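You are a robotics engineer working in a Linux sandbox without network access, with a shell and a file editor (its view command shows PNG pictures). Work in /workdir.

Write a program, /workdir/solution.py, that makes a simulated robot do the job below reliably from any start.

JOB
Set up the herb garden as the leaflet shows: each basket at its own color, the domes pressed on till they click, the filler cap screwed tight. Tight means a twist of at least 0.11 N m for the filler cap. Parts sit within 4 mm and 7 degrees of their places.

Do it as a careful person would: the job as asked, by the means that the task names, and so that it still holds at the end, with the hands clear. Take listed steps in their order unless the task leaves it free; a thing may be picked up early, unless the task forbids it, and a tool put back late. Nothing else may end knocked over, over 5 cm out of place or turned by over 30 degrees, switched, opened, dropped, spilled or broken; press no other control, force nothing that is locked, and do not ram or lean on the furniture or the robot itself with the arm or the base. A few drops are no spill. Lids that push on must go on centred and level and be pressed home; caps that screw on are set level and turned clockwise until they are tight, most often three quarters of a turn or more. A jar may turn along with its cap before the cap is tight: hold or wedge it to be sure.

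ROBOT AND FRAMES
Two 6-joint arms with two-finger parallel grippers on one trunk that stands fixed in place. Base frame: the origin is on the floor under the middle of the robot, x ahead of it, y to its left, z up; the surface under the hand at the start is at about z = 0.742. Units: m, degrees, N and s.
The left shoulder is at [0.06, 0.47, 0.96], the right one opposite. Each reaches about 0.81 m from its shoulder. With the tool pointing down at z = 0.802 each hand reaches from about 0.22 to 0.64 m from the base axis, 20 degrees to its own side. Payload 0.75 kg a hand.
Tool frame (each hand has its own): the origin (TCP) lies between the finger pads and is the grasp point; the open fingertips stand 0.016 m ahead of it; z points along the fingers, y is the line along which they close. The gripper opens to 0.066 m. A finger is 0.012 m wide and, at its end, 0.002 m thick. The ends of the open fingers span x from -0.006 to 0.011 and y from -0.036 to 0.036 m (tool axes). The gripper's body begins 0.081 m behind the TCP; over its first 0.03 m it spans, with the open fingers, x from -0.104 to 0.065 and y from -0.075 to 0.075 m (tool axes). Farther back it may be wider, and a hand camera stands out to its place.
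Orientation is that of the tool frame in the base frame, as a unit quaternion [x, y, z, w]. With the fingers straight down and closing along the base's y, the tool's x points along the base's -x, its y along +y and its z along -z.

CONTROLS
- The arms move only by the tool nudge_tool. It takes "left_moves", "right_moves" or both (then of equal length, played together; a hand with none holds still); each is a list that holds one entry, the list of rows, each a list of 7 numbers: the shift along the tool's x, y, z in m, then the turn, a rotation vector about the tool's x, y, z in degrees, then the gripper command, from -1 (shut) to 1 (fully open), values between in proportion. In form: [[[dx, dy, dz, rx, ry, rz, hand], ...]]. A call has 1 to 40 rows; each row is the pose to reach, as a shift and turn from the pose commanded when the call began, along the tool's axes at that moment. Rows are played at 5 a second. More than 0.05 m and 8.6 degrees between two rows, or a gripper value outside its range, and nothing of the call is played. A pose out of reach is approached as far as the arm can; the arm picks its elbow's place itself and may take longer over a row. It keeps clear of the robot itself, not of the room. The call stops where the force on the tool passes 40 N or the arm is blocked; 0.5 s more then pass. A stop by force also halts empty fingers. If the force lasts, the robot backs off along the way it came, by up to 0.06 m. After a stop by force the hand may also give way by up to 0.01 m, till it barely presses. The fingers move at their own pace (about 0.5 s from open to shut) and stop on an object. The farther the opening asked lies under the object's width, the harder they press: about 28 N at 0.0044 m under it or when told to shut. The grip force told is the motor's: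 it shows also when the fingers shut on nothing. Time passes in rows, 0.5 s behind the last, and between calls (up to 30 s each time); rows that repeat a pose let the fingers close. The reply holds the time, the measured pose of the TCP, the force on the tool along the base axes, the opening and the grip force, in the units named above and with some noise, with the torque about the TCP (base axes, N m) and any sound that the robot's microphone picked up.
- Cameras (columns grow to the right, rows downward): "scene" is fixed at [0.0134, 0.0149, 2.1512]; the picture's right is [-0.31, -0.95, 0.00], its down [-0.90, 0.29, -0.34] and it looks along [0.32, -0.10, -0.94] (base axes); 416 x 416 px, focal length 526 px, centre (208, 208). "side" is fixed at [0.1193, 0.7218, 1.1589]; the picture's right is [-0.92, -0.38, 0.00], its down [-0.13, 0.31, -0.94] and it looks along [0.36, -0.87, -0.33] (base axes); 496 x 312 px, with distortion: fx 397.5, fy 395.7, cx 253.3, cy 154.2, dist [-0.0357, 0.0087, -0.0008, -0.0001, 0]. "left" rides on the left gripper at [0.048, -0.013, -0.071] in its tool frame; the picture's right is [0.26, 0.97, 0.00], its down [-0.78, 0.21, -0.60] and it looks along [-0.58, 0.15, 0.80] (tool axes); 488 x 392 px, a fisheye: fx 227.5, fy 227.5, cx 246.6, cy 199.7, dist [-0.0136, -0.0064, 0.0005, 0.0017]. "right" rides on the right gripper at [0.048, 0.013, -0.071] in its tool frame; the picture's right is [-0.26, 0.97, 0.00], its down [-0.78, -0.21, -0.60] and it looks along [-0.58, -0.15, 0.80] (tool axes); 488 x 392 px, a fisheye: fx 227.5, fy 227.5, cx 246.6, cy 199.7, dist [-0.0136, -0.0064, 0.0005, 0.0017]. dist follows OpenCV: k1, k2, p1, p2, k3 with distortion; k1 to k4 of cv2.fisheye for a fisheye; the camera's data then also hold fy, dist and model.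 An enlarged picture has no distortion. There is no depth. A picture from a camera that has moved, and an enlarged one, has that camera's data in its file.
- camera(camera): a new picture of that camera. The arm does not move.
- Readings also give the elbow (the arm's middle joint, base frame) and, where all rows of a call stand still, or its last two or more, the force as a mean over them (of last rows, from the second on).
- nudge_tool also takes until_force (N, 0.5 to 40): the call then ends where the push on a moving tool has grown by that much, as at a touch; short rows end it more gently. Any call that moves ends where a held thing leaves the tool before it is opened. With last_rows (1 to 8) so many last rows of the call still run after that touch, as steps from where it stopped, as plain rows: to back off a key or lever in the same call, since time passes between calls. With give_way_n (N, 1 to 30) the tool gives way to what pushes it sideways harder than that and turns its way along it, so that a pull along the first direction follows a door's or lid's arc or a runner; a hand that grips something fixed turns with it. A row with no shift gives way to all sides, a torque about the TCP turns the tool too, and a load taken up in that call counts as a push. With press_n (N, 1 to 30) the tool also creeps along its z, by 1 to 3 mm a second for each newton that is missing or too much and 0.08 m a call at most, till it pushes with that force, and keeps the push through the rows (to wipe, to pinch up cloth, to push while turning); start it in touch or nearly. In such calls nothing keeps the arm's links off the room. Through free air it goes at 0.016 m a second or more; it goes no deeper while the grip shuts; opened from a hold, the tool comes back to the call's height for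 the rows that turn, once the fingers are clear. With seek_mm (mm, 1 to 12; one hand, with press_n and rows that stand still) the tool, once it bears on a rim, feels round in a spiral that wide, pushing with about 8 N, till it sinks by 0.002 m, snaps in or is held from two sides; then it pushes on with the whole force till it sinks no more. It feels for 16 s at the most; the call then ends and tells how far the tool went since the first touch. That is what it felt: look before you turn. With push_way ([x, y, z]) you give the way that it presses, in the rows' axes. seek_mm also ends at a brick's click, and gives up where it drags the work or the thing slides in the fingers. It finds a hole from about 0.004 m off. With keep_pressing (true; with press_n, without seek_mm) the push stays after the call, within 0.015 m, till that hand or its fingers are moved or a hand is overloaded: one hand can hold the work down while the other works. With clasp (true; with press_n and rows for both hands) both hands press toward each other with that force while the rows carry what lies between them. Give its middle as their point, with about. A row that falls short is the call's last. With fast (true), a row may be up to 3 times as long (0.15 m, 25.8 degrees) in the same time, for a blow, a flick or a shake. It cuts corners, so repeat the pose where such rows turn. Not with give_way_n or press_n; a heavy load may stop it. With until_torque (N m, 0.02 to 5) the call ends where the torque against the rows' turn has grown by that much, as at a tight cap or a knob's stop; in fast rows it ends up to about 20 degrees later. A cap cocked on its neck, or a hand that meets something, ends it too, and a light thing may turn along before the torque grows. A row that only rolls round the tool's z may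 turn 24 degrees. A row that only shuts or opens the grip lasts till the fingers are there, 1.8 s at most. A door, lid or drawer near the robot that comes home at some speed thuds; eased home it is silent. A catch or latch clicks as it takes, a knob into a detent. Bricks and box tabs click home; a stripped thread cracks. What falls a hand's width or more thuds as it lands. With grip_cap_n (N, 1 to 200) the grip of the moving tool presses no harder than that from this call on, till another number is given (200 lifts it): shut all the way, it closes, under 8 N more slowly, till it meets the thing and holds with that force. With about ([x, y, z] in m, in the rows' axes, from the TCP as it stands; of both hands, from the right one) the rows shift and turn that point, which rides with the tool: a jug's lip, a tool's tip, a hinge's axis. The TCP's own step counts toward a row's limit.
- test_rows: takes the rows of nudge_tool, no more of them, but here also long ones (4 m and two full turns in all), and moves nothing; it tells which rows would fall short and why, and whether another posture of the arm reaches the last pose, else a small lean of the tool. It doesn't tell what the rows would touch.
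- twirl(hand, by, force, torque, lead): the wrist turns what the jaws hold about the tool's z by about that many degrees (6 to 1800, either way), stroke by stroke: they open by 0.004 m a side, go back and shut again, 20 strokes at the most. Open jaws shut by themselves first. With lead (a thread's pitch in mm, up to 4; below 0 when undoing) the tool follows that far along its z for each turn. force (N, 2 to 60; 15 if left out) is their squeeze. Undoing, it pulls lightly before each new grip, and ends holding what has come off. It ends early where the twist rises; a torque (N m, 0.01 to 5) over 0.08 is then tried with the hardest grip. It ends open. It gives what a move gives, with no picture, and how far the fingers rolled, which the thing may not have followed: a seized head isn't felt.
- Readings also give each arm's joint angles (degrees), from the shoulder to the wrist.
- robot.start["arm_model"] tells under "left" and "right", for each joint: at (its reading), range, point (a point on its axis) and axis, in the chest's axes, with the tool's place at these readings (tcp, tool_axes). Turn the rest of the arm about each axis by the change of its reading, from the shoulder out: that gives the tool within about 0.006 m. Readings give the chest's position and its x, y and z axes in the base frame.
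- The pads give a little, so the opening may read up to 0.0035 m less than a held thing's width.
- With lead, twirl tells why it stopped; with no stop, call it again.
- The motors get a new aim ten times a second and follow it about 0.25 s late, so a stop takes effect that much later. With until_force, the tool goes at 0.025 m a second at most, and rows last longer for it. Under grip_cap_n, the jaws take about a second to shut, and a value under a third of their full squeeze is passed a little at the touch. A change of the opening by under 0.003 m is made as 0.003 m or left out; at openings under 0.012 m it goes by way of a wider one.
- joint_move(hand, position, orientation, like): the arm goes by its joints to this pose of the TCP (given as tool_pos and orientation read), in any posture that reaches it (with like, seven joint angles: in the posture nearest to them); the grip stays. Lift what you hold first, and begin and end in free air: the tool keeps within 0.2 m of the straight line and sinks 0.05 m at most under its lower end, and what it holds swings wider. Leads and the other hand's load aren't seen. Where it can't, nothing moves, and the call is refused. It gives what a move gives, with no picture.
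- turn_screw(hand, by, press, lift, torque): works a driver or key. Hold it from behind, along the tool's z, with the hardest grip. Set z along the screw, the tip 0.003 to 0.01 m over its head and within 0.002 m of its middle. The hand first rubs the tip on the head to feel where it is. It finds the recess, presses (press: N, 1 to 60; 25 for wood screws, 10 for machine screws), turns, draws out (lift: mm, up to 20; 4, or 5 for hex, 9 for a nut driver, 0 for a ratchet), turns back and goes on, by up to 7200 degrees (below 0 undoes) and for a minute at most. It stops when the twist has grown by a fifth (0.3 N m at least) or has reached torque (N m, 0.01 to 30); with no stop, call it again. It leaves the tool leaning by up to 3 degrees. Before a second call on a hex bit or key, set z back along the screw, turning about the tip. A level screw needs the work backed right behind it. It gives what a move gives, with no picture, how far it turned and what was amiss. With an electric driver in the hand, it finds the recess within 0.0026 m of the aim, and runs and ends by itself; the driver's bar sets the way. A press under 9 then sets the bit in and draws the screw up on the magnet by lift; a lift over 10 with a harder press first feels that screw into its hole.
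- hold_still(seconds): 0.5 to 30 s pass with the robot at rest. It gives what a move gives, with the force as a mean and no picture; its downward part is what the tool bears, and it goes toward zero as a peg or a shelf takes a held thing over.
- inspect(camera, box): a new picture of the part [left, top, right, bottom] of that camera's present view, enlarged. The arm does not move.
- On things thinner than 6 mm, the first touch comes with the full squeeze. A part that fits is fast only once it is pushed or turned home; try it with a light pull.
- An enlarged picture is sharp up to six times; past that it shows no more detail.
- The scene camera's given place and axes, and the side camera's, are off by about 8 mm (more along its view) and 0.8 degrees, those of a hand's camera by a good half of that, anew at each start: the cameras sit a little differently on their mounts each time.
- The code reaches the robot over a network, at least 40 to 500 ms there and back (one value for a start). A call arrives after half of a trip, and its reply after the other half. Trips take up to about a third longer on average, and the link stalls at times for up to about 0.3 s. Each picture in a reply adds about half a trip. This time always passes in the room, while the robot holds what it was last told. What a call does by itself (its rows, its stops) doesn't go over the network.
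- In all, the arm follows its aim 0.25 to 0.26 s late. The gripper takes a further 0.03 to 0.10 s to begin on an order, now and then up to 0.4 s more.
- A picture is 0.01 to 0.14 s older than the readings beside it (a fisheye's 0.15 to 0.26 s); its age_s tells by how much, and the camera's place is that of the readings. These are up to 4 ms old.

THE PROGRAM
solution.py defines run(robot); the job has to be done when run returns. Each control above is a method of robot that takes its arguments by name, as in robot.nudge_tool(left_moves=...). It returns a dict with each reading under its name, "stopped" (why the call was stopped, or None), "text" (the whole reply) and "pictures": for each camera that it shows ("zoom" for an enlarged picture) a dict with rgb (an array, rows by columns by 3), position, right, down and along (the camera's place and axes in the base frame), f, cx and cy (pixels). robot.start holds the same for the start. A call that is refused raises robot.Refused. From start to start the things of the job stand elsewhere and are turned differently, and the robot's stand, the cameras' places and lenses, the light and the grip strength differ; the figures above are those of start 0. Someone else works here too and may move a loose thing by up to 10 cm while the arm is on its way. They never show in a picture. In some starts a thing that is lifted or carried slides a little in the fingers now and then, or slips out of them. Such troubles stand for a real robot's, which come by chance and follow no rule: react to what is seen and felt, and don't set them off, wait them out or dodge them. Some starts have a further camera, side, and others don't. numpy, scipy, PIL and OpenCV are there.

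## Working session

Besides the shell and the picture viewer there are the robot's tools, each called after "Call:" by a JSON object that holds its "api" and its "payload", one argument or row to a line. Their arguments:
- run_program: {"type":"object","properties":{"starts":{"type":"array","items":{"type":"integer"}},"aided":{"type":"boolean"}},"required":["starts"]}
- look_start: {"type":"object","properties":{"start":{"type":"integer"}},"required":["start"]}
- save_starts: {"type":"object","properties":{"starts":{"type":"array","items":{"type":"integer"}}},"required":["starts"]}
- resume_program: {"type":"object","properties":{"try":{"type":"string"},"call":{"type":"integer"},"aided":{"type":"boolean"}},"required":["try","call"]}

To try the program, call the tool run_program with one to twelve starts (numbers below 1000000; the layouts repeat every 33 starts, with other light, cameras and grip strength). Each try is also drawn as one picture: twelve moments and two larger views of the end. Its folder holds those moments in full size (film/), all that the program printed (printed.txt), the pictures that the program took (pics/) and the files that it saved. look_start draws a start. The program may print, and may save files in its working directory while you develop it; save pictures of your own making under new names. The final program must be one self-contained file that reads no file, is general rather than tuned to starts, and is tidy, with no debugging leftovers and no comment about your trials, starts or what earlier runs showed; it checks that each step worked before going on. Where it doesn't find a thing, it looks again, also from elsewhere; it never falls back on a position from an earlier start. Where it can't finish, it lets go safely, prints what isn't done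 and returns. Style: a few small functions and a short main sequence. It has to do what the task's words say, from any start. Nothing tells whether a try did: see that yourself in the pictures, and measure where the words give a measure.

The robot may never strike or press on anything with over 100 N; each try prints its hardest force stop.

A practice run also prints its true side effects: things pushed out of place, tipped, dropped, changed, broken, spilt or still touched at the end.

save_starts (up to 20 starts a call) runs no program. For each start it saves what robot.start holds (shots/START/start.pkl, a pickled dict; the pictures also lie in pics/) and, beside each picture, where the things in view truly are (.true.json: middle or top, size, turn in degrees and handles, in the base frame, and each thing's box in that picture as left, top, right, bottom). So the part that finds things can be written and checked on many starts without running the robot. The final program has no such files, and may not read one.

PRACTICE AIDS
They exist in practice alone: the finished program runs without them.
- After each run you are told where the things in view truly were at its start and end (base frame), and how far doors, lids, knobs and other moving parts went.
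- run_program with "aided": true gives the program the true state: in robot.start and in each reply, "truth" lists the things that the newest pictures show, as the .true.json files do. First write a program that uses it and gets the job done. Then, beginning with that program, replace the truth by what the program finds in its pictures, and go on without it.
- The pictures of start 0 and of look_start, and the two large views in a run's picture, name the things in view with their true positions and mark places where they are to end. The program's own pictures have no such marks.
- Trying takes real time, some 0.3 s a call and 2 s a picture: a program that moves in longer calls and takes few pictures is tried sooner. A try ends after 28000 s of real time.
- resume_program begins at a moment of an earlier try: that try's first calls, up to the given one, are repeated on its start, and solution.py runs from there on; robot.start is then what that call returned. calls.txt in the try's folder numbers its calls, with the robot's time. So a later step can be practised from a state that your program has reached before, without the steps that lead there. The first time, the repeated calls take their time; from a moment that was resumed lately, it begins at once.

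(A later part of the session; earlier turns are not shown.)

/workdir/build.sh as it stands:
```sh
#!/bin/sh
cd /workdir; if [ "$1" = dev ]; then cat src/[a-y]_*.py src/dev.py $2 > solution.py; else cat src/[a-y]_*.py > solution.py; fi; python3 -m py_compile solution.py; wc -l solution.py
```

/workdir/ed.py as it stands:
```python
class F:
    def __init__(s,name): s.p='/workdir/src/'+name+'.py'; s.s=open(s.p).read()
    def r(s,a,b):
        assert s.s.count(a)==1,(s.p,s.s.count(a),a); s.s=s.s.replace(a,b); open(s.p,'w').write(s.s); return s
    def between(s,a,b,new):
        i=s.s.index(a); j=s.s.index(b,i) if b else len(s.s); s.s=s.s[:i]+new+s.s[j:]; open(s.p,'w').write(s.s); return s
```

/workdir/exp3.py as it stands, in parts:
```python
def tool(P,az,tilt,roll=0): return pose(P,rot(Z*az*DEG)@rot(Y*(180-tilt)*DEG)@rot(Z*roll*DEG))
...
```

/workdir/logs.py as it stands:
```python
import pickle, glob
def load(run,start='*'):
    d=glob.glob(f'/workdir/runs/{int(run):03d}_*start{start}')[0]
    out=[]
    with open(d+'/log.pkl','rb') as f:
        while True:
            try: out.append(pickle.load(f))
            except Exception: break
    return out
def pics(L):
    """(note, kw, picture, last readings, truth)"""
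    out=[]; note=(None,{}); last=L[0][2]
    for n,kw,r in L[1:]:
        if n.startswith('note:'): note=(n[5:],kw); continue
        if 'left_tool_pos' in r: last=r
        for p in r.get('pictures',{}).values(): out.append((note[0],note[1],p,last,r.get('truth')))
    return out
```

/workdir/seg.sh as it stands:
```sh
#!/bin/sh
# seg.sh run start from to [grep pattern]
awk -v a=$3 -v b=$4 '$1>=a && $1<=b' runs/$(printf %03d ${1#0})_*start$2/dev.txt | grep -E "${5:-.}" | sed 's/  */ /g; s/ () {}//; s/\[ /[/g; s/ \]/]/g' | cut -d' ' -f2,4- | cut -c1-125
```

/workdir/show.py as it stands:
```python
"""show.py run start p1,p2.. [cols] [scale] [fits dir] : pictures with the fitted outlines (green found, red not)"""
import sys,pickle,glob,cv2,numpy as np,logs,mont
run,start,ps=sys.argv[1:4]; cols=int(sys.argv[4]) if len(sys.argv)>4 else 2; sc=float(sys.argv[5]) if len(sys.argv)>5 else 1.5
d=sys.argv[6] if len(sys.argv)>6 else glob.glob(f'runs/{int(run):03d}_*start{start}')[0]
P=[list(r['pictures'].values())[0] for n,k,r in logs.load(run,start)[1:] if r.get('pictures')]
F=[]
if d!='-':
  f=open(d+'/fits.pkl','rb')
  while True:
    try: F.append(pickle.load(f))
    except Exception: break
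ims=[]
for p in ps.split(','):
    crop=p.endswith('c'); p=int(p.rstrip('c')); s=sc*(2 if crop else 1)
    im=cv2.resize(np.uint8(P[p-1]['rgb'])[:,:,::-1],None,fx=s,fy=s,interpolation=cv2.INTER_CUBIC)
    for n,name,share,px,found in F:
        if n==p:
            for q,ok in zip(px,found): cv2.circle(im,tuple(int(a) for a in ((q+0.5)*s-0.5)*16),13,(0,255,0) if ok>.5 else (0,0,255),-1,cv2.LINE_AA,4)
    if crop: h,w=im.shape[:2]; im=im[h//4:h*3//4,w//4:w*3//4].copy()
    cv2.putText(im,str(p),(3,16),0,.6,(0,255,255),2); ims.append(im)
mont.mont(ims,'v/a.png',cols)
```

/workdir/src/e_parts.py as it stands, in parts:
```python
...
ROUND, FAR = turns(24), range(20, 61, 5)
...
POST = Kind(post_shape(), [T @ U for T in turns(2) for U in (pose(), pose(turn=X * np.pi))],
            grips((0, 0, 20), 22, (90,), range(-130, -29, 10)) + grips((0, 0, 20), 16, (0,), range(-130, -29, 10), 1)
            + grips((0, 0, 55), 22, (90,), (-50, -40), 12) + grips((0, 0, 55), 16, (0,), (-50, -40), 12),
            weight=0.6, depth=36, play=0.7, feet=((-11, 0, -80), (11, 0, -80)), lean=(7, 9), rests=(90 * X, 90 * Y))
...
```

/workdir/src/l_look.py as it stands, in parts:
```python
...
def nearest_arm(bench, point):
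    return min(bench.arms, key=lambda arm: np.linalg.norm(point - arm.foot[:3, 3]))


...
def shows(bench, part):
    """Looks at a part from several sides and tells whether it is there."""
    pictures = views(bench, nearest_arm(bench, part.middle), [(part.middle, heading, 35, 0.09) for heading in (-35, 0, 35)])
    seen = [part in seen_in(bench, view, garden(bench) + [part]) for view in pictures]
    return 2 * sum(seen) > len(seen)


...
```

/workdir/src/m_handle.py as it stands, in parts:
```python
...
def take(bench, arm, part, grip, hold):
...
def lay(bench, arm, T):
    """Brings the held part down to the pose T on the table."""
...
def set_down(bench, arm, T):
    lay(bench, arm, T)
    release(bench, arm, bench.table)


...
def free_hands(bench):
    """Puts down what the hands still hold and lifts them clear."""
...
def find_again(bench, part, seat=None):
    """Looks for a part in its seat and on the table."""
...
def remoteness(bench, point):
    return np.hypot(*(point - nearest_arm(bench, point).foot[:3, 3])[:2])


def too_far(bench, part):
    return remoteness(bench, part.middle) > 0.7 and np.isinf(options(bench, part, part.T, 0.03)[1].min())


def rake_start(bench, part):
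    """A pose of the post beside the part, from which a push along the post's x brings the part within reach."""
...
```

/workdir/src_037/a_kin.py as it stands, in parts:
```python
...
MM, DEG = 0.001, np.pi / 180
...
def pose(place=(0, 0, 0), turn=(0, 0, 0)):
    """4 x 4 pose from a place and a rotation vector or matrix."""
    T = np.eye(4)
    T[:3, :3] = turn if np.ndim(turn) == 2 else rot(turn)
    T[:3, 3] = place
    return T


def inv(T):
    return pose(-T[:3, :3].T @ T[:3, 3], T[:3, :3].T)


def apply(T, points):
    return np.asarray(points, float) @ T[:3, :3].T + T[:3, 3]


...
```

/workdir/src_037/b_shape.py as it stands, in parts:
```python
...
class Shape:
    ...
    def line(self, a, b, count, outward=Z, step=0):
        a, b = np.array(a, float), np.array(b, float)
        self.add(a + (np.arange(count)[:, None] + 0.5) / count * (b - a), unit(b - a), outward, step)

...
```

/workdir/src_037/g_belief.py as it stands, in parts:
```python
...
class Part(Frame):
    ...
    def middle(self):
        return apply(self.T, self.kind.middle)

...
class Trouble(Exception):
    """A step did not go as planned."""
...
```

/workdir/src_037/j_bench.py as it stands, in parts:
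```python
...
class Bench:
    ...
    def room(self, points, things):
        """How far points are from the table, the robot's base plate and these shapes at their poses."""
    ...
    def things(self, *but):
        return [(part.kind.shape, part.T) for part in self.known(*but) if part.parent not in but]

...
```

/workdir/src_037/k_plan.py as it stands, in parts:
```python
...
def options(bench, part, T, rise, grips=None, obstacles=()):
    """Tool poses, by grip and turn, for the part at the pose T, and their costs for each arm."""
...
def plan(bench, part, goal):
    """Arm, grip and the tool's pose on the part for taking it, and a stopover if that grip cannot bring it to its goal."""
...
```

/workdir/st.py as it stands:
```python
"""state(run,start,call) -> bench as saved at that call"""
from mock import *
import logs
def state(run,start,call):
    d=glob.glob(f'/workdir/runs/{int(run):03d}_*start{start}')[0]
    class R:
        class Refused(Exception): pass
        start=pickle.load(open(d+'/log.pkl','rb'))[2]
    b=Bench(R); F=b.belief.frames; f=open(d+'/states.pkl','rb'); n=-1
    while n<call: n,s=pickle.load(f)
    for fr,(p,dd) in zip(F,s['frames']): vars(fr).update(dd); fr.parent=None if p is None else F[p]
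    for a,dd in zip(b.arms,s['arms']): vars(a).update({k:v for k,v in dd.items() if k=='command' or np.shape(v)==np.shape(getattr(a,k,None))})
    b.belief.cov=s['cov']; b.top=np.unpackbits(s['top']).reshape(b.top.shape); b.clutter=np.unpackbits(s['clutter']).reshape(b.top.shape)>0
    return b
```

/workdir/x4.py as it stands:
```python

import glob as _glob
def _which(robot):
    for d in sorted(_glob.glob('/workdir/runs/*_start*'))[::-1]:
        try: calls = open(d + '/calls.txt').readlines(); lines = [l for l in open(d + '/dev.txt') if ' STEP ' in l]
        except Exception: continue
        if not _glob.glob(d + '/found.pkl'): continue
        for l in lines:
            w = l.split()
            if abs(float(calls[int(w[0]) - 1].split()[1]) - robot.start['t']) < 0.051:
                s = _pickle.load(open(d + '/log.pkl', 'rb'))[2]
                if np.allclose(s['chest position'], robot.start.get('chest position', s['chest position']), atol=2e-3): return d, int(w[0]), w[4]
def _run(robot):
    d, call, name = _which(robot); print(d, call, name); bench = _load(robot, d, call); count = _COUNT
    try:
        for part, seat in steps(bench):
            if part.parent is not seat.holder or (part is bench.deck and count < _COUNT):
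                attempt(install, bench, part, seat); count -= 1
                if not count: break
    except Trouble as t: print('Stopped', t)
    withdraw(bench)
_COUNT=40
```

Call:
{"api": "resume_program", "payload": {
  "try": "037_start97",
  "call": 470
}}

```text
start 97: the program ran to its end; ended at 1312 s after 319 calls; force stops 0; side effects: none; picture: runs/038_start97/film.png
truly, at the start (base frame, m): herb garden tank middle [0.434, -0.236, 0.774], turned -93.0 degrees; garden pump middle [0.416, -0.438, 0.764], turned -123.0 degrees; herb garden deck middle [0.291, 0.029, 0.756], turned -93.0 degrees; green pod basket middle [0.23, -0.393, 0.766], turned 178.0 degrees; peat sponge middle [0.304, -0.327, 0.769], turned 69.0 degrees; yellow pod basket middle [0.234, -0.236, 0.766], turned -88.0 degrees; peat sponge middle [0.578, -0.34, 0.769], turned 58.0 degrees; blue pod basket middle [0.208, -0.467, 0.766], turned -82.0 degrees; peat sponge middle [0.594, -0.238, 0.769], turned -74.0 degrees; purple pod basket middle [0.228, -0.309, 0.766], turned -91.0 degrees; peat sponge middle [0.289, -0.665, 0.769], turned 152.0 degrees; orange pod basket middle [0.302, -0.245, 0.766], turned -39.0 degrees; peat sponge middle [0.35, -0.43, 0.769], turned -7.0 degrees; lamp post middle [0.255, -0.585, 0.749], turned -87.0 degrees; grow lamp middle [0.515, -0.567, 0.756], turned -93.0 degrees; filler cap middle [0.343, -0.479, 0.749], turned 162.0 degrees
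truly, at the end (base frame, m): herb garden tank middle [0.434, -0.236, 0.774], turned -93.0 degrees; garden pump middle [0.449, -0.167, 0.77], turned 86.0 degrees; herb garden deck middle [0.422, -0.235, 0.816], turned -94.0 degrees; green pod basket middle [0.416, -0.12, 0.801], turned -137.0 degrees; peat sponge middle [0.413, -0.176, 0.807], turned 102.0 degrees; yellow pod basket middle [0.413, -0.176, 0.801], turned -41.0 degrees; peat sponge middle [0.411, -0.233, 0.807], turned 70.0 degrees; blue pod basket middle [0.411, -0.234, 0.801], turned -56.0 degrees; peat sponge middle [0.417, -0.119, 0.807], turned -49.0 degrees; purple pod basket middle [0.407, -0.29, 0.801], turned -65.0 degrees; peat sponge middle [0.404, -0.348, 0.807], turned -137.0 degrees; orange pod basket middle [0.403, -0.348, 0.801], turned -58.0 degrees; peat sponge middle [0.407, -0.289, 0.807], turned 18.0 degrees; lamp post middle [0.255, -0.585, 0.749], turned -87.0 degrees; grow lamp middle [0.515, -0.567, 0.756], turned -93.0 degrees; filler cap middle [0.448, -0.336, 0.82], turned 129.0 degrees
/workdir/runs/037_start97 470 dome
dome: no grip reaches both the part and its place
dome: no grip reaches both the part and its place
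dome: no grip reaches both the part and its place
dome: no grip reaches both the part and its place
dome: no grip reaches both the part and its place
dome: no grip reaches both the part and its place
dome: no grip reaches both the part and its place
dome: no grip reaches both the part and its place
dome: no grip reaches both the part and its place
Stopped the dome could not be fitted
```

```bash
cd /workdir && grep -E "travel|dome|FOUND|TROUBLE|PLAN" runs/038_start97/dev.txt | head -24 | cut -c1-150;  cat > t2.py <<'EOF'
from st import *
b=bench=state(37,97,470)
part=[d for d in b.domes if too_far(b,d)][0]; post=b.post
for k,T in enumerate(ROUND):
  for y in (-.05,.05):
    U=pose(part.T[:3, 3]) @ T @ pose((-.05, y, 0.006)) @ POST.rests[0]
    c=options(bench, post, U, 0.05)[1].min((1,2))
    if np.isfinite(c.min()) and 5<k<20:
        print(k*15,y,c,bench.room(apply(U, POST.shape.dots), bench.things(bench.post, part)).min())
EOF
python3 t2.py
```

```text
   1  851 p0    travel right [ 0.21 -0.58  1.08] miss [-0.09 -0.25 -0.2 ] q [-36. -33. 116.  -1.  97.   1.]
   3  851 p2 STEP dome
   4  858 p2    travel left [0.59 0.11 0.82] miss [-1.72 -4.18 -0.84] q [-27.  54.  56. -32.  49.  67.]
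   5  858 p3    fit left dome 0.65 102 m 0.44 [-1.  -0.9 -0.1 -0.   0.  -0. ]
   6  862 p3    travel left [0.6  0.07 0.82] miss [-0.57  2.6  -0.43] q [-36.  54.  57.   0.  35.   6.]
   7  862 p4    fit left dome 0.87 102 m 0.67 [ 0.5 -0.2  0.2  0.  -0.   0. ]
   8  865 p4    travel left [0.56 0.07 0.82] miss [ 0.94 -1.15  2.36] q [-46.  54.  56.  34.  48. -57.]
   9  865 p5    fit left dome 0.87 66 m 0.43 [ 0.4  0.   0.4 -0.  -0.1  0. ]
  10  872 p5    travel left [0.21 0.58 1.08] miss [-0.08  0.55  1.45] q [ 35. -32. 116.   1.  97.   7.]
  21  872 p16 FOUND post table [ 0.26 -0.59  0.75] [0. 1. 0.]
  21  872 p16 TROUBLE no grip reaches both the part and its place
  32  872 p27    fit scene dome 0.64 100 m 0.03 [ 2.  -0.1  4.5  0.   1.6  0. ]
  33  892 p27    travel left [0.56 0.1  0.83] miss [-3.92 -3.54 -1.53] q [-37.  51.  57.   1.  53.   5.]
  35  896 p28    travel left [0.59 0.08 0.87] miss [1.35 1.48 0.15] q [-36.  45.  63.   1.  38.   5.]
  37  903 p29    travel left [0.21 0.58 1.08] miss [-1.48  1.68 -1.54] q [ 36. -33. 116.   1.  97.   7.]
  38  906 p29    travel right [ 0.29 -0.58  0.99] miss [-2.14 -0.86  1.96] q [-25. -11. 117.  -1.  83.   2.]
  40  910 p30    travel right [ 0.54 -0.55  0.99] miss [ 0.9  -1.9   6.99] q [ -9.  33.  55.  -1. 101.   3.]
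  42  914 p31    travel right [ 0.51 -0.29  0.99] miss [ 0.95  1.52 -6.01] q [ 23.  34.  56.  -1. 100.   3.]
  44  918 p32    travel right [ 0.39 -0.12  0.99] miss [ 1.04 -1.07 -1.68] q [ 47.  33.  56.  -0. 100.   3.]
  45  918 p33    fit right dome 0.76 103 m 0.55 [ 1.8  0.7  0.   0.  -0.   0. ]
  45  918 p33 FOUND dome table [0.69 0.01 0.75] [-0.  0.  1.]
  46  924 p33    travel right [ 0.21 -0.58  1.08] miss [-1.02  1.48 -2.14] q [-36. -34. 117.  -1.  96.   1.]
  47  930 p33    travel left [0.59 0.11 0.82] miss [-0.19 -0.37 -0.61] q [-27.  54.  57. -32.  48.  67.]
  48  930 p34    fit left dome 0.69 103 m 0.48 [-1.2 -0.3 -0.2 -0.   0.1 -0. ]
90 0.05 [  inf 20.13] 0.003945920102319422
105 0.05 [inf 8.4] 0.003945920102319422
120 0.05 [ inf 7.98] 0.003945920102319422
135 0.05 [  inf 21.41] 0.003945920102319422
210 -0.05 [23.89   inf] 0.003945920102319422
225 -0.05 [10.83   inf] 0.003945920102319422
240 -0.05 [6.25  inf] 0.003945920102319422
255 -0.05 [5.94  inf] 0.003945920102319422
270 -0.05 [16.42   inf] 0.003945920102319422
```

```bash
cd /workdir && cat > t.py <<'EOF'
from ed import F
m=F('m_handle')
m.r("return min(pose(part.T[:3, 3]) @ beside, key=cost)","return min(bench.table.T @ pose(part.local[:3, 3] * (1, 1, 0)) @ beside, key=cost)")
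m.r("bench.things(bench.post, part)).min() < 5 * MM","bench.things(bench.post, part)).min() < 2 * MM")
EOF
python3 t.py; cat > t2.py <<'EOF'
from st import *
b=bench=state(37,97,470)
part=[d for d in b.domes if too_far(b,d)][0]; post=b.post
print(b.table.T*1000, part.local[:3,3]*1000); T=rake_start(b,part); print(T*100)
EOF
python3 t2.py;  ./build.sh dev x4.py
```

```text
[[1000.      0.      3.      0.  ]
 [  -0.   1000.     -0.1    -0.  ]
 [  -3.      0.1  1000.    740.96]
 [   0.      0.      0.   1000.  ]] [686.4   12.57   0.01]
[[-50.     0.3   86.6   66.81]
 [ 86.6   -0.01  50.    -5.57]
 [  0.16 100.    -0.26  75.28]
 [  0.     0.     0.   100.  ]]
2158 solution.py
```

```bash
cd /workdir && cat > t.py <<'EOF'
from ed import F
m=F('m_handle')
m.r("bench.things(bench.post, part)).min() < 2 * MM","bench.things(bench.post, part)).min() < 5 * MM")
m.r("return min(bench.table.T @ pose(part.local[:3, 3] * (1, 1, 0)) @ beside, key=cost)","return min(pose((*part.middle[:2], bench.table.T[2, 3])) @ beside, key=cost)")
EOF
python3 t.py; python3 t2.py | tail -4;  ./build.sh dev x4.py
```

```text
[[-50.    -0.    86.6   66.81]
 [ 86.6   -0.    50.    -5.57]
 [  0.   100.     0.    75.49]
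 [  0.     0.     0.   100.  ]]
2158 solution.py
```

Call:
{"api": "resume_program", "payload": {
  "try": "037_start97",
  "call": 470
}}

```text
start 97: the program ran to its end; ended at 1634 s after 426 calls; force stops 0; side effects: none; picture: runs/039_start97/film.png
truly, at the start (base frame, m): herb garden tank middle [0.434, -0.236, 0.774], turned -93.0 degrees; garden pump middle [0.416, -0.438, 0.764], turned -123.0 degrees; herb garden deck middle [0.291, 0.029, 0.756], turned -93.0 degrees; green pod basket middle [0.23, -0.393, 0.766], turned 178.0 degrees; peat sponge middle [0.304, -0.327, 0.769], turned 69.0 degrees; yellow pod basket middle [0.234, -0.236, 0.766], turned -88.0 degrees; peat sponge middle [0.578, -0.34, 0.769], turned 58.0 degrees; blue pod basket middle [0.208, -0.467, 0.766], turned -82.0 degrees; peat sponge middle [0.594, -0.238, 0.769], turned -74.0 degrees; purple pod basket middle [0.228, -0.309, 0.766], turned -91.0 degrees; peat sponge middle [0.289, -0.665, 0.769], turned 152.0 degrees; orange pod basket middle [0.302, -0.245, 0.766], turned -39.0 degrees; peat sponge middle [0.35, -0.43, 0.769], turned -7.0 degrees; lamp post middle [0.255, -0.585, 0.749], turned -87.0 degrees; grow lamp middle [0.515, -0.567, 0.756], turned -93.0 degrees; filler cap middle [0.343, -0.479, 0.749], turned 162.0 degrees
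truly, at the end (base frame, m): herb garden tank middle [0.434, -0.236, 0.774], turned -93.0 degrees; herb garden deck middle [0.422, -0.235, 0.816], turned -94.0 degrees; green pod basket middle [0.416, -0.12, 0.801], turned -137.0 degrees; peat sponge middle [0.413, -0.176, 0.807], turned 102.0 degrees; yellow pod basket middle [0.413, -0.176, 0.801], turned -41.0 degrees; peat sponge middle [0.411, -0.233, 0.807], turned 70.0 degrees; blue pod basket middle [0.411, -0.234, 0.801], turned -56.0 degrees; peat sponge middle [0.417, -0.119, 0.807], turned -49.0 degrees; purple pod basket middle [0.407, -0.29, 0.801], turned -65.0 degrees; peat sponge middle [0.404, -0.348, 0.807], turned -137.0 degrees; orange pod basket middle [0.403, -0.348, 0.801], turned -58.0 degrees; peat sponge middle [0.407, -0.289, 0.807], turned 18.0 degrees; lamp post middle [0.365, 0.152, 0.749], turned -22.0 degrees; grow lamp middle [0.515, -0.567, 0.756], turned -93.0 degrees; filler cap middle [0.448, -0.336, 0.82], turned 129.0 degrees; pod dome middle [0.416, -0.12, 0.831], turned 143.0 degrees
/workdir/runs/037_start97 470 dome
dome: it is out of reach
dome: it is out of reach
dome: it is out of reach
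dome: it is out of reach
dome: it is out of reach
dome: it is out of reach
Stopped the dome could not be fitted
```

```bash
cd /workdir && grep -E "travel|line|grip|post|FOUND|TROUBLE|PLAN" runs/039_start97/dev.txt | sed 's/  */ /g; s/\[ /[/g; s/ \]/]/g' | awk '$1>20 && $1<110' | cut -c1-130 | head -80
```

```text
 21 873 p16 fit scene post 0.98 129 m 1.26 [-3.1 -0.1 -1.4 -0. 2.5 0.]
 21 873 p16 FOUND post table [0.26 -0.59 0.75] [0. 1. 0.]
 21 873 p16 PLAN post [0.26 -0.59] right tilt -10 width 0.022 stop [0.32 -0.1]
 22 887 p16 travel right [0.24 -0.59 0.81] miss [-1.35 0.7 1.81] q [-28. 3. 143. -8. 42. -22.]
 23 887 p17 fit right post 0.97 100 m 1.39 [-1. -0.7 -0.6 -0.1 -0.3 0.]
 24 890 p17 line right miss [-0.13 0.33 -0.45] [0.16 -0.05 -0.12] F [1.6, -0.9, 3.1] w 32.1 ()
 25 892 p17 line right miss [2.68 -1.52 1.13] [-0.17 -0.36 -0.35] F [-1.1, 0.3, 2.5] w 32.1 0
 26 892 p18 fit right post 0.91 89 m 1.53 [-0.2 0.3 -0.1 0.1 -0. -0.]
 27 894 p18 line right miss [-0.23 -0.35 -0.18] [-0.03 -0.1 -0.24] F [1.8, -1.2, 2.2] w 32.1 0
 28 894 p19 fit right post 0.85 95 m 1.41 [0.2 -0.2 0. -0. -0.1 0.1]
 29 896 p19 grip (0, 28) w 21.0 26.2
 30 898 p19 line right miss [0.07 -1.34 0.64] [-0.08 0.11 0.14] F [-4.1, 1.5, 0.8] w 21.0 0
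 32 900 p20 fit right post 0.87 85 m 1.55 [0.1 0.4 2.8 0.8 0.3 1.]
 33 907 p20 travel right [0.32 -0.11 0.79] miss [-0.98 1.8 0.64] q [59. 37. 90. -10. 60. -46.]
 34 907 p21 fit right post 1.00 87 m 1.72 [0.4 0.5 -0.5 -0.8 -0.3 -0.3]
 35 910 p21 line right miss [2.33 -0.55 1.04] [0.17 -0.2 0.06] F [-0.2, -0.6, 4.4] w 21.0 0
 36 912 p21 grip (0.031,) w 30.9 0.1
 38 914 p22 fit right post 1.00 68 m 1.60 [0.4 1.8 -1.2 -0.7 0.5 1.]
 39 921 p22 travel right [0.21 -0.58 1.08] miss [1.25 -2.29 1.31] q [-37. -33. 116. -1. 96. 0.]
 40 927 p22 travel left [0.59 0.11 0.82] miss [-3.79 -2.73 -1.09] q [-27. 54. 57. -33. 48. 68.]
 42 931 p23 travel left [0.6 0.07 0.82] miss [2.16 -0.66 1.71] q [-36. 54. 55. 1. 36. 5.]
 44 934 p24 travel left [0.56 0.07 0.82] miss [-0.31 0. -0.13] q [-46. 54. 57. 34. 48. -58.]
 46 942 p25 travel left [0.21 0.58 1.08] miss [2.05 -0.17 2.27] q [35. -32. 115. 1. 97. 6.]
 56 942 p35 fit scene post 0.92 115 m 1.26 [0.2 0.1 -0.2 0. 0.1 -0.]
 56 942 p35 FOUND post table [0.32 -0.1 0.75] [0. 1. 0.]
 56 942 p35 PLAN post [0.32 -0.1] right tilt 40 width 0.022 stop None
 57 955 p35 travel right [0.31 -0.08 0.81] miss [-0.08 0.68 -0.79] q [69. 54. 60. -27. 96. 144.]
 58 955 p36 fit right post 1.00 79 m 1.43 [0.5 0.1 1.4 -0. 0.1 0.1]
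 59 957 p36 line right miss [0.57 0.42 1.88] [0.26 -0.18 -0.2] F [-1.8, -3.6, 2.4] w 32.1 ()
 60 959 p36 line right miss [0.39 -0.21 -0.75] [0.17 0.08 0.11] F [-2.3, -7.7, 3.7] w 32.1 0
 61 959 p37 fit right post 0.98 122 m 1.70 [-0.4 0.1 -0.7 -0. -0.3 0.1]
 62 961 p37 grip (0, 28) w 21.0 25.9
 64 963 p38 fit right post 0.98 102 m 1.70 [-0.1 -0.6 -0.2 0.3 0.1 0.7]
 65 972 p38 travel right [0.65 -0.07 0.8] miss [-1.68 0.61 -1.36] q [36. 63. 45. -5. 32. 12.]
 66 972 p39 fit right post 0.99 103 m 1.79 [0. -0.4 0. -0.6 -0.1 -0.2]
 67 975 p39 line right miss [0.94 -1.92 -0.07] [0.09 0.1 0.08] F [-11.0, -6.7, 2.8] w 21.0 0
 67 975 p39 TROUBLE it is out of reach
 70 986 p39 travel right [0.3 -0.08 0.79] miss [0.06 0.31 1.19] q [70. 55. 62. -27. 93. 146.]
 71 986 p40 fit right post 0.96 102 m 1.68 [-0. 0.6 -0.1 0.8 0.3 -0.1]
 72 990 p40 line right miss [0.28 -0.26 1.26] [-0.1 -0.29 0.16] F [-3.5, -8.1, 4.8] w 21.0 0
 73 991 p40 grip (0.031,) w 31.2 0.9
 75 993 p41 fit right post 1.00 81 m 1.48 [1.8 -0.1 1.3 -0.1 0.2 2.7]
 76 1001 p41 travel right [0.21 -0.58 1.08] miss [0.08 -2.51 -2.9] q [-37. -33. 117. -1. 96. 0.]
 87 1012 p51 travel left [0.56 0.1 0.82] miss [-1.4 0.67 -0.14] q [-36. 51. 57. 1. 53. 5.]
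 89 1016 p52 travel left [0.59 0.08 0.87] miss [0.46 0.86 0.74] q [-36. 47. 61. 1. 38. 5.]
 90 1016 p53 FOUND dome table [0.69 0.01 0.75] [-0. -0. 1.]
 91 1020 p53 travel left [0.59 0.11 0.82] miss [-0.34 0.22 -0.39] q [-27. 54. 57. -32. 48. 67.]
 93 1024 p54 travel left [0.6 0.07 0.82] miss [2.27 1.58 0.13] q [-36. 54. 56. 0. 35. 6.]
 95 1027 p55 travel left [0.57 0.07 0.82] miss [-0.78 1.25 -1.55] q [-46. 54. 57. 34. 48. -57.]
 97 1034 p56 travel left [0.21 0.58 1.08] miss [0.87 -2.12 2.25] q [35. -33. 116. 1. 97. 5.]
 107 1034 p66 fit scene post 0.92 115 m 1.27 [0.3 0.1 -0.2 0. 0.5 -0.]
 107 1034 p66 FOUND post table [0.32 -0.1 0.75] [0. 1. 0.]
 107 1034 p66 PLAN post [0.32 -0.1] right tilt 40 width 0.022 stop None
 108 1048 p66 travel right [0.31 -0.08 0.81] miss [-1.4 0.16 2.48] q [70. 53. 62. -27. 95. 144.]
 109 1048 p67 fit right post 1.00 78 m 1.40 [0. 0.3 1.6 -0.1 0.1 -0.1]
```

```bash
cd /workdir && cat > t.py <<'EOF'
from ed import F
m=F('m_handle')
m.between('def remoteness(', None, '''def too_far(bench, part):
    out = part.middle - nearest_arm(bench, part.middle).foot[:3, 3]
    return np.hypot(*out[:2]) > 0.7 and np.isinf(options(bench, part, part.T, 0.03)[1].min())


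def swing(bench, arm, part):
    """The first and the last pose of the post, as this arm holds it out and sweeps the part toward the other arm."""
    out, hub = part.middle - arm.foot[:3, 3], (*arm.foot[:2, 3], bench.table.T[2, 3] + 6 * MM)
    held = pose((np.hypot(*out[:2]) - 0.05) * X, Z * np.pi / 2) @ POST.rests[0]
    return [pose(hub, Z * (np.arctan2(out[1], out[0]) + arm.side * angle * DEG)) @ held for angle in (3.5, -4)]


def rake(bench, part):
    """Brings a part nearer that no hand can reach, by means of the post."""
    if not shows(bench, part):
        part.missed.append(part.T)
        raise Trouble('it is not where it was')
    find_again(bench, bench.post)
    first, last = min((swing(bench, arm, part) for arm in bench.arms),
                      key=lambda poses: sum(options(bench, bench.post, T, 0.05)[1].min() for T in poses))
    arm, grip, hold, stopover = plan(bench, bench.post, first)
    take(bench, arm, bench.post, grip, hold)
    if stopover is not None:
        return set_down(bench, arm, stopover)
    lay(bench, arm, first)
    arm.line(last @ inv(first) @ arm.tool.T, push=0)
    free_hands(bench)
    find_again(bench, part)
''')
EOF
python3 t.py; ./build.sh dev x4.py
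```

```text
2153 solution.py
```

Call:
{"api": "resume_program", "payload": {
  "try": "037_start97",
  "call": 470
}}

```text
start 97: the program ran to its end; ended at 1383 s after 292 calls; force stops 2, the hardest at 47 N; side effects: none; picture: runs/040_start97/film.png
truly, at the start (base frame, m): herb garden tank middle [0.434, -0.236, 0.774], turned -93.0 degrees; garden pump middle [0.416, -0.438, 0.764], turned -123.0 degrees; herb garden deck middle [0.291, 0.029, 0.756], turned -93.0 degrees; green pod basket middle [0.23, -0.393, 0.766], turned 178.0 degrees; peat sponge middle [0.304, -0.327, 0.769], turned 69.0 degrees; yellow pod basket middle [0.234, -0.236, 0.766], turned -88.0 degrees; peat sponge middle [0.578, -0.34, 0.769], turned 58.0 degrees; blue pod basket middle [0.208, -0.467, 0.766], turned -82.0 degrees; peat sponge middle [0.594, -0.238, 0.769], turned -74.0 degrees; purple pod basket middle [0.228, -0.309, 0.766], turned -91.0 degrees; peat sponge middle [0.289, -0.665, 0.769], turned 152.0 degrees; orange pod basket middle [0.302, -0.245, 0.766], turned -39.0 degrees; peat sponge middle [0.35, -0.43, 0.769], turned -7.0 degrees; lamp post middle [0.255, -0.585, 0.749], turned -87.0 degrees; grow lamp middle [0.515, -0.567, 0.756], turned -93.0 degrees; filler cap middle [0.343, -0.479, 0.749], turned 162.0 degrees
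truly, at the end (base frame, m): herb garden tank middle [0.434, -0.236, 0.774], turned -93.0 degrees; herb garden deck middle [0.423, -0.236, 0.816], turned -93.0 degrees; green pod basket middle [0.418, -0.122, 0.801], turned -127.0 degrees; peat sponge middle [0.415, -0.178, 0.807], turned 102.0 degrees; yellow pod basket middle [0.415, -0.178, 0.801], turned -42.0 degrees; peat sponge middle [0.411, -0.235, 0.807], turned 69.0 degrees; blue pod basket middle [0.411, -0.235, 0.801], turned -56.0 degrees; peat sponge middle [0.419, -0.122, 0.807], turned -36.0 degrees; purple pod basket middle [0.408, -0.292, 0.801], turned -64.0 degrees; peat sponge middle [0.403, -0.35, 0.807], turned -138.0 degrees; orange pod basket middle [0.403, -0.349, 0.801], turned -58.0 degrees; peat sponge middle [0.408, -0.291, 0.807], turned 19.0 degrees; lamp post middle [0.317, 0.101, 0.749], turned 135.0 degrees; grow lamp middle [0.515, -0.567, 0.756], turned -93.0 degrees; filler cap middle [0.45, -0.338, 0.82], turned 129.0 degrees; pod dome middle [0.418, -0.122, 0.831], turned 154.0 degrees
/workdir/runs/037_start97 470 dome
dome: it does not show in its place
dome: it is not where it was
dome: it is not where it was
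dome: it is not where it was
dome: stopped in row 4 (right hand): the force on the tool passed its limit at 47 N (the readings are from after the stop); the commanded pose is now the measured one
dome: stopped in row 5 (right hand): the force on the tool passed its limit at 44 N (the readings are from after the stop); the commanded pose is now the measured one
dome: no grip reaches both the part and its place
Stopped the dome could not be fitted
```

```bash
cd /workdir && grep -E "FOUND|TROUBLE|PLAN|LOWER|FALL|STEP|grip" runs/040_start97/dev.txt | sed 's/  */ /g; s/\[ /[/g; s/ \]/]/g' | cut -c1-130 | head -70
```

```text
 3 851 p2 STEP dome
 21 873 p16 FOUND post table [0.26 -0.59 0.75] [-0. 1. -0.]
 21 873 p16 PLAN post [0.26 -0.59] right tilt 0 width 0.022 stop [0.29 -0.13]
 29 898 p19 grip (0, 28) w 21.0 26.2
 36 918 p21 grip (0.031,) w 30.9 0.1
 57 947 p36 FOUND post table [0.29 -0.13 0.75] [0. 1. -0.]
 57 947 p36 PLAN post [0.29 -0.13] left tilt 40 width 0.022 stop None
 63 968 p38 grip (0, 28) w 21.0 26.4
 75 996 p41 grip (0.031,) w 30.9 0.0
 90 1018 p53 FOUND dome table [0.63 -0.06 0.75] [-0. 0. 1.]
 90 1018 p53 PLAN dome [0.63 -0.06] right tilt 40 width 0.038 stop None
 96 1030 p55 grip (0, 8) w 35.1 7.4
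 102 1040 p58 LOWER 19 beside 4.6 above 31.3 [-1.4 0.7 31.3 3.6 8.3 1.1] ()
 104 1044 p59 LOWER 19 beside 1.1 above 27.4 [1.5 -0.7 27.4 1.7 9.8 0.2] ()
 109 1052 p60 LOWER 5 beside 4.4 above 30.4 [-3.8 1.9 30.4 -3.1 4. 0.1] (0,)
 115 1066 p63 LOWER 15 beside 3.3 above 26.9 [0.9 2.9 26.9 -7.3 6.3 -0.2] ()
 120 1071 p67 LOWER 15 beside 3.0 above 17.2 [1. 2.2 17.2 -1.5 2. -0.1] ()
 123 1079 p69 LOWER 15 beside 5.2 above 10.9 [2.4 4.7 11. 0.9 1.9 -0.1] ()
 126 1084 p71 LOWER 5 beside 5.1 above 11.0 [1.9 4.8 11.1 0.8 1.3 -0.9] (0,)
 130 1091 p73 LOWER 19 beside 3.7 above 2.3 [4. -3.5 2.2 4.8 4.2 -1.1] ()
 133 1096 p75 LOWER 7 beside 4.3 above 0.4 [-3.2 -0.6 0.2 1.5 0.5 -0.6] ()
 136 1101 p77 LOWER 19 beside 4.3 above 13.3 [-0.7 -5.8 13.7 10.9 5.1 -0.2] ()
 142 1112 p79 LOWER -1 beside 4.3 above 1.5 [-0.6 -2.7 1.8 3.2 -1.3 0.2] (0,)
 142 1112 p79 FALL 4.4 room 0.9
 143 1117 p79 grip (0.046900000000000004,) w 47.1 0.2
 145 1119 p80 TROUBLE it does not show in its place
 181 1191 p100 FOUND dome table [0.49 -0.34 0.76] [-0. 0. 1.]
 181 1191 p100 PLAN dome [0.49 -0.34] right tilt -20 width 0.038 stop None
 183 1196 p101 TROUBLE it is not where it was
 202 1224 p114 FOUND dome table [0.49 -0.35 0.76] [-0. 1. 0.]
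 202 1224 p114 PLAN dome [0.49 -0.33] right tilt 50 width 0.038 stop None
 204 1231 p115 TROUBLE it is not where it was
 223 1259 p128 FOUND dome table [0.49 -0.34 0.76] [-0. 0. 1.]
 223 1259 p128 PLAN dome [0.49 -0.34] right tilt -10 width 0.038 stop None
 225 1264 p129 TROUBLE it is not where it was
 244 1291 p142 FOUND dome table [0.49 -0.34 0.76] [0. 1. -0.]
 244 1291 p142 PLAN dome [0.49 -0.36] right tilt -30 width 0.038 stop None
 247 1302 p143 TROUBLE stopped in row 4 (right hand): the force on the tool passed its limit at 47 N (the readings are from after 
 267 1337 p156 FOUND dome table [0.49 -0.34 0.76] [0. 1. 0.]
 267 1337 p156 PLAN dome [0.49 -0.36] right tilt -30 width 0.038 stop None
 270 1347 p157 TROUBLE stopped in row 5 (right hand): the force on the tool passed its limit at 44 N (the readings are from after 
 289 1374 p170 FOUND dome table [0.49 -0.34 0.76] [0. 1. 0.]
 289 1374 p170 TROUBLE no grip reaches both the part and its place
 289 1374 p170 TROUBLE the dome could not be fitted
```

View /workdir/runs/040_start97/film.png

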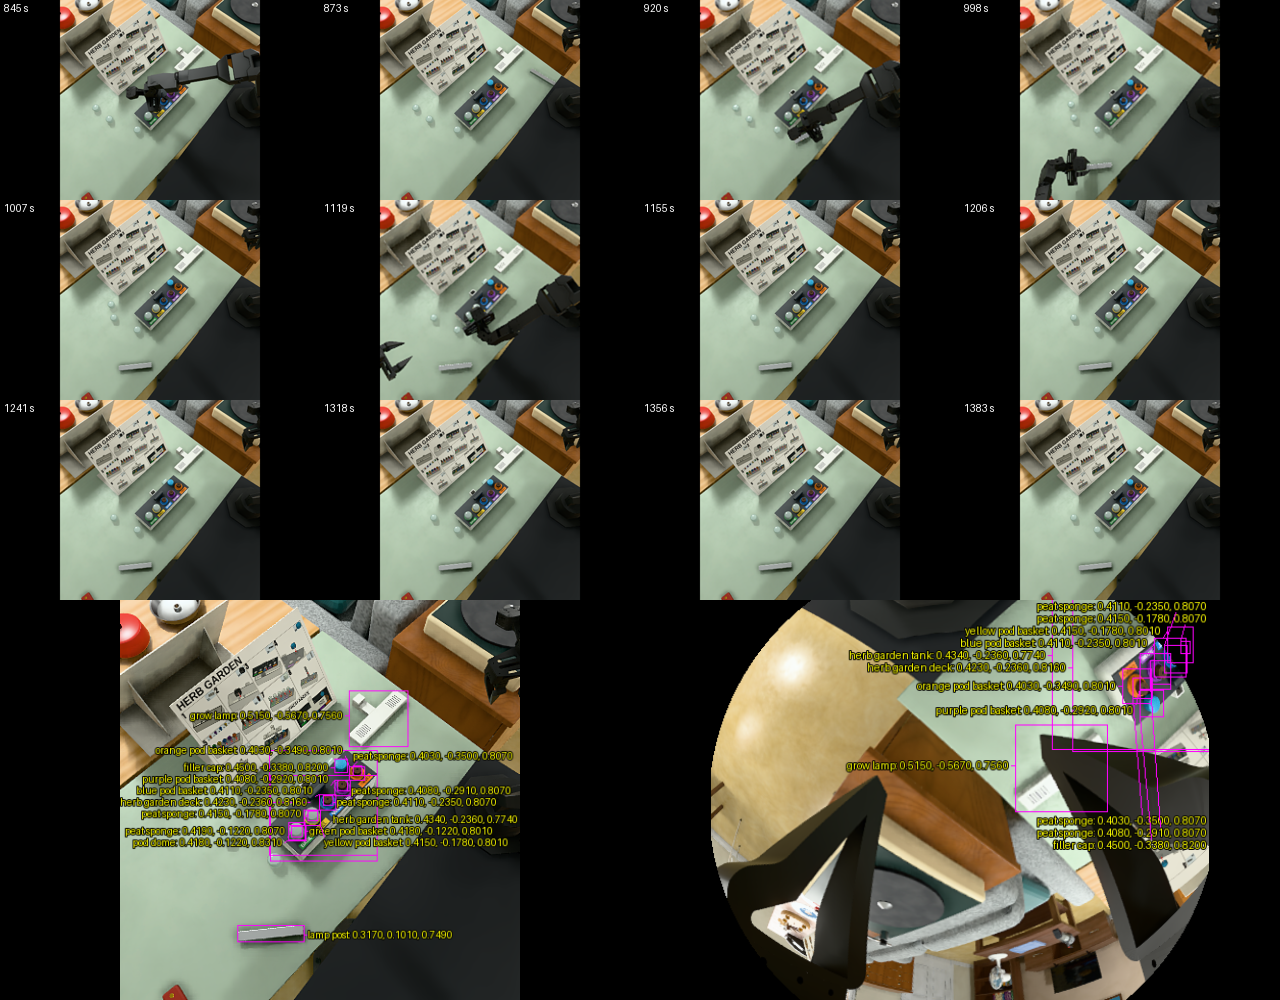

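```bash
cd /workdir && ./seg.sh 040 97 97 146 "travel|line|right dome|blue|LOWER|TEXT" | cut -c1-115 | head -75; python3 shw.py 3 1 40:97:57,40:97:58,40:97:59,40:97:60,40:97:62,40:97:80
```

```text
98 p56 fit right dome 0.93 91 m 1.20 [-0.6 -0.7 -0.2 -0. 0.1 -0.]
99 p56 travel right [0.42 -0.12 0.88] miss [1.44 -0.43 1.76] q [59. 29. 92. -47. 58. 106.]
100 p57 fit right dome 0.89 92 m 1.18 [-0.5 -1.1 1.6 2.3 -1.3 -0.1]
100 p57 fit right blue basket 0.87 58 m 1.14 [-0.1 -0.1 -0.1 0.1 -0. 0.]
100 p57 fit right dome 0.99 66 m 1.32 [-0.2 0.2 -0. 0. 0.1 -0.]
100 p57 fit right dome 0.94 102 m 1.33 [0. 0.1 0.2 0.3 -0. -0.]
101 p57 line right miss [3.73 3.55 11.94] [0.26 -0.96 0.51] F [2.0, 3.4, 5.7] w 35.1 (None,)
102 p58 fit right dome 0.95 90 m 1.29 [0.1 -0.9 0.5 -4. 0.7 0.]
102 p58 fit right blue basket 0.83 60 m 1.14 [-0.1 -0.1 -0.2 0.1 -0.1 0.]
102 p58 fit right dome 0.89 51 m 0.99 [-0.5 0.7 0.2 0. -0. -0.]
102 p58 fit right dome 0.94 80 m 1.26 [0.4 -0.3 -0.2 0.2 -0. 0.]
102 p58 LOWER 19 beside 4.6 above 31.3 [-1.4 0.7 31.3 3.6 8.3 1.1] ()
103 p58 line right miss [1.93 -0.1 3.88] [0.47 -0.58 -0.34] F [1.3, 0.0, 9.6] w 34.8 (None,)
104 p59 fit right dome 0.96 84 m 1.16 [-0.6 -1. 4.5 -5.6 2.1 -1.5]
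104 p59 fit right blue basket 0.91 58 m 1.19 [-0. -0.2 -0.2 0.1 -0. -0.]
104 p59 fit right dome 0.83 45 m 0.95 [-0.3 0.5 0.1 -0. -0.1 -0.]
104 p59 fit right dome 0.91 57 m 1.14 [0.2 -0.3 -0.2 0.1 -0. 0.]
104 p59 LOWER 19 beside 1.1 above 27.4 [1.5 -0.7 27.4 1.7 9.8 0.2] ()
105 p59 line right miss [2.16 1.37 3.84] [0.27 -0.38 0.14] F [-2.1, -5.0, 12.8] w 35.7 (0,)
106 p59 line right miss [0.52 -0.57 4.25] [-0.13 -0.5 0.09] F [-6.6, -8.0, 15.8] w 36.0 (0,)
107 p59 line right miss [1.21 0.88 8.29] [0.09 -1.1 -0.08] F [-8.8, -9.7, 18.2] w 36.0 (0,)
108 p59 line right miss [3.6 3.19 12.11] [1.54 -1.85 0.07] F [-5.4, -6.3, 18.8] w 36.0 (0,)
109 p60 fit right dome 0.82 55 m 0.81 [-0.5 -1.6 12.6 -4.3 2.7 -0.9]
109 p60 fit right blue basket 0.94 44 m 1.12 [-0.1 0. -0.3 0. -0.1 0.]
109 p60 fit right dome 0.92 52 m 1.03 [-1. 2.3 1.8 -2.9 -7.6 0.2]
109 p60 fit right dome 0.87 58 m 1.08 [0.1 -0.1 -0.2 0. -0. 0.]
109 p60 LOWER 5 beside 4.4 above 30.4 [-3.8 1.9 30.4 -3.1 4. 0.1] (0,)
111 p60 travel left [0.49 0.18 0.94] miss [0.71 0.92 -1.97] q [-15. 35. 81. -62. 77. 118.]
113 p61 line right miss [2.5 0.56 3.82] [0.14 -0.69 -0.31] F [-1.0, -2.4, 10.3] w 37.5 (None,)
114 p62 fit right dome 0.92 57 m 1.18 [1.3 0.7 7.5 -7.8 6.4 -1.]
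114 p62 fit right blue basket 0.93 44 m 1.06 [-0.1 0. -0.3 0.1 -0.1 0.]
114 p62 fit right dome 0.99 38 m 1.03 [0.4 -0.6 -2.6 2.4 7.3 -0.2]
114 p62 fit right dome 0.82 12 m 0.39 [0.1 -0.1 -0. 0. 0. 0.]
115 p63 fit left blue basket 0.88 29 m 0.88 [-0. 0.1 -0.2 -0. -0. 0.]
115 p63 LOWER 15 beside 3.3 above 26.9 [0.9 2.9 26.9 -7.3 6.3 -0.2] ()
116 p63 line right miss [2.26 -0.84 1.48] [0.52 -0.03 -0.07] F [-1.3, -2.8, 9.5] w 37.5 (None,)
117 p64 fit right dome 0.58 45 m 0.55 [-0.1 -0.5 0.6 -0.3 0.1 0.]
117 p64 fit right blue basket 1.00 44 m 0.99 [-0.1 0.2 -0.4 0. -0. 0.]
117 p64 fit right dome 0.93 30 m 1.05 [0.1 -0.2 -0.1 0.3 0.1 0.]
117 p64 fit right dome 0.72 35 m 0.77 [0.1 -0.2 -0.4 0. -0.1 0.]
118 p65 fit left blue basket 0.93 29 m 0.93 [-0. -0.1 -0.1 0. -0. -0.]
119 p66 fit right dome 0.70 34 m 0.47 [0.8 0.5 0.4 -1.7 1.4 -0.]
119 p66 fit right blue basket 0.96 44 m 1.04 [0. -0.2 0.1 0. -0. -0.]
119 p66 fit right dome 0.97 45 m 1.26 [0.4 -0.4 0.1 0.1 0.1 0.]
119 p66 fit right dome 0.81 22 m 0.72 [-0.1 0.7 -0.2 -0. 0.1 0.]
120 p67 fit left blue basket 0.94 29 m 0.82 [-0. -0.1 -0. 0. -0. -0.]
120 p67 LOWER 15 beside 3.0 above 17.2 [1. 2.2 17.2 -1.5 2. -0.1] ()
121 p67 line right miss [1.64 -1.22 0.57] [0.56 -0.45 -0.02] F [-0.6, -3.4, 9.8] w 37.2 (None,)
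122 p68 fit right dome 0.65 31 m 0.39 [0.3 -0.1 0.5 -0.8 0.5 -0.]
122 p68 fit right blue basket 0.84 41 m 0.87 [-0. -0. -0.1 0. -0. -0.]
122 p68 fit right dome 0.83 37 m 1.09 [0.3 -0.3 -0.1 0.1 0.1 0.]
122 p68 fit right dome 1.00 30 m 0.93 [-0.2 0.3 -0.2 -0.1 -0.1 -0.]
123 p69 fit left blue basket 0.93 29 m 0.87 [-0. -0.2 -0. 0. -0. -0.]
123 p69 LOWER 15 beside 5.2 above 10.9 [2.4 4.7 11. 0.9 1.9 -0.1] ()
124 p69 line right miss [4.2 -2.76 5.28] [0.98 -1.32 -0.77] F [-1.6, -5.9, 15.3] w 37.2 (0,)
125 p70 fit right dome 0.62 22 m -0.64 [-0.2 0. 0. -0. -0. 0.]
125 p70 fit right blue basket 0.89 40 m 0.87 [-0. 0.1 -0.2 0. -0.1 0.]
125 p70 fit right dome 0.85 52 m 1.14 [-0.2 -0.5 0. 0.2 -0.1 0.1]
125 p70 fit right dome 0.83 16 m 0.63 [-0.1 0.3 -0.1 -0. -0. -0.]
126 p71 fit left blue basket 0.92 29 m 0.88 [-0. -0. -0.1 -0. -0. -0.]
126 p71 LOWER 5 beside 5.1 above 11.0 [1.9 4.8 11.1 0.8 1.3 -0.9] (0,)
128 p71 line right miss [0.9 -5.44 -5.81] [-0.57 0.89 -0.8] F [5.3, 5.5, -4.2] w 37.2 (None,)
129 p72 fit right dome 0.97 44 m 1.14 [-1.7 -4.5 -10.6 0.3 -2.6 -4.9]
129 p72 fit right blue basket 0.74 40 m 0.69 [-0.1 0. 0.3 -0. -0. 0.]
129 p72 fit right dome 0.90 33 m 0.84 [0.6 -0.2 2.6 3.6 6.4 -0.]
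129 p72 fit right dome 0.89 32 m 0.78 [-0.1 0.1 0.1 -0. 0.1 -0.]
130 p73 fit left blue basket 0.71 28 m 0.67 [0. -0.3 0.2 0.1 0. -0.]
130 p73 LOWER 19 beside 3.7 above 2.3 [4. -3.5 2.2 4.8 4.2 -1.1] ()
131 p73 line right miss [-3.5 -1.72 -6.82] [-0.67 0.75 -0.2] F [2.2, 6.5, -5.6] w 37.2 (None,)
132 p74 fit right dome 1.00 47 m 1.41 [-0.1 -0. -0. 0.3 -0.1 -0.]
132 p74 fit right blue basket 0.73 49 m 0.81 [0. -0.1 0.2 0. -0. -0.]
132 p74 fit right dome 1.00 19 m 0.55 [1.1 2.4 -1. -1.3 0.1 -0.1]
132 p74 fit right dome 0.76 39 m 0.84 [0.2 0.8 -0.3 -0.3 0. -0.]
133 p75 fit left blue basket 0.93 29 m 0.76 [-0.1 -0.3 0.1 0. -0. -0.1]
133 p75 LOWER 7 beside 4.3 above 0.4 [-3.2 -0.6 0.2 1.5 0.5 -0.6] ()Traceback (most recent call last):
  File "/workdir/shw.py", line 6, in <module>
    run,start,ps=a.split(':'); d=glob.glob(f'runs/{int(run):03d}_*start{start}')[0]
    ^^^^^^^^^^^^
ValueError: too many values to unpack (expected 3)
```

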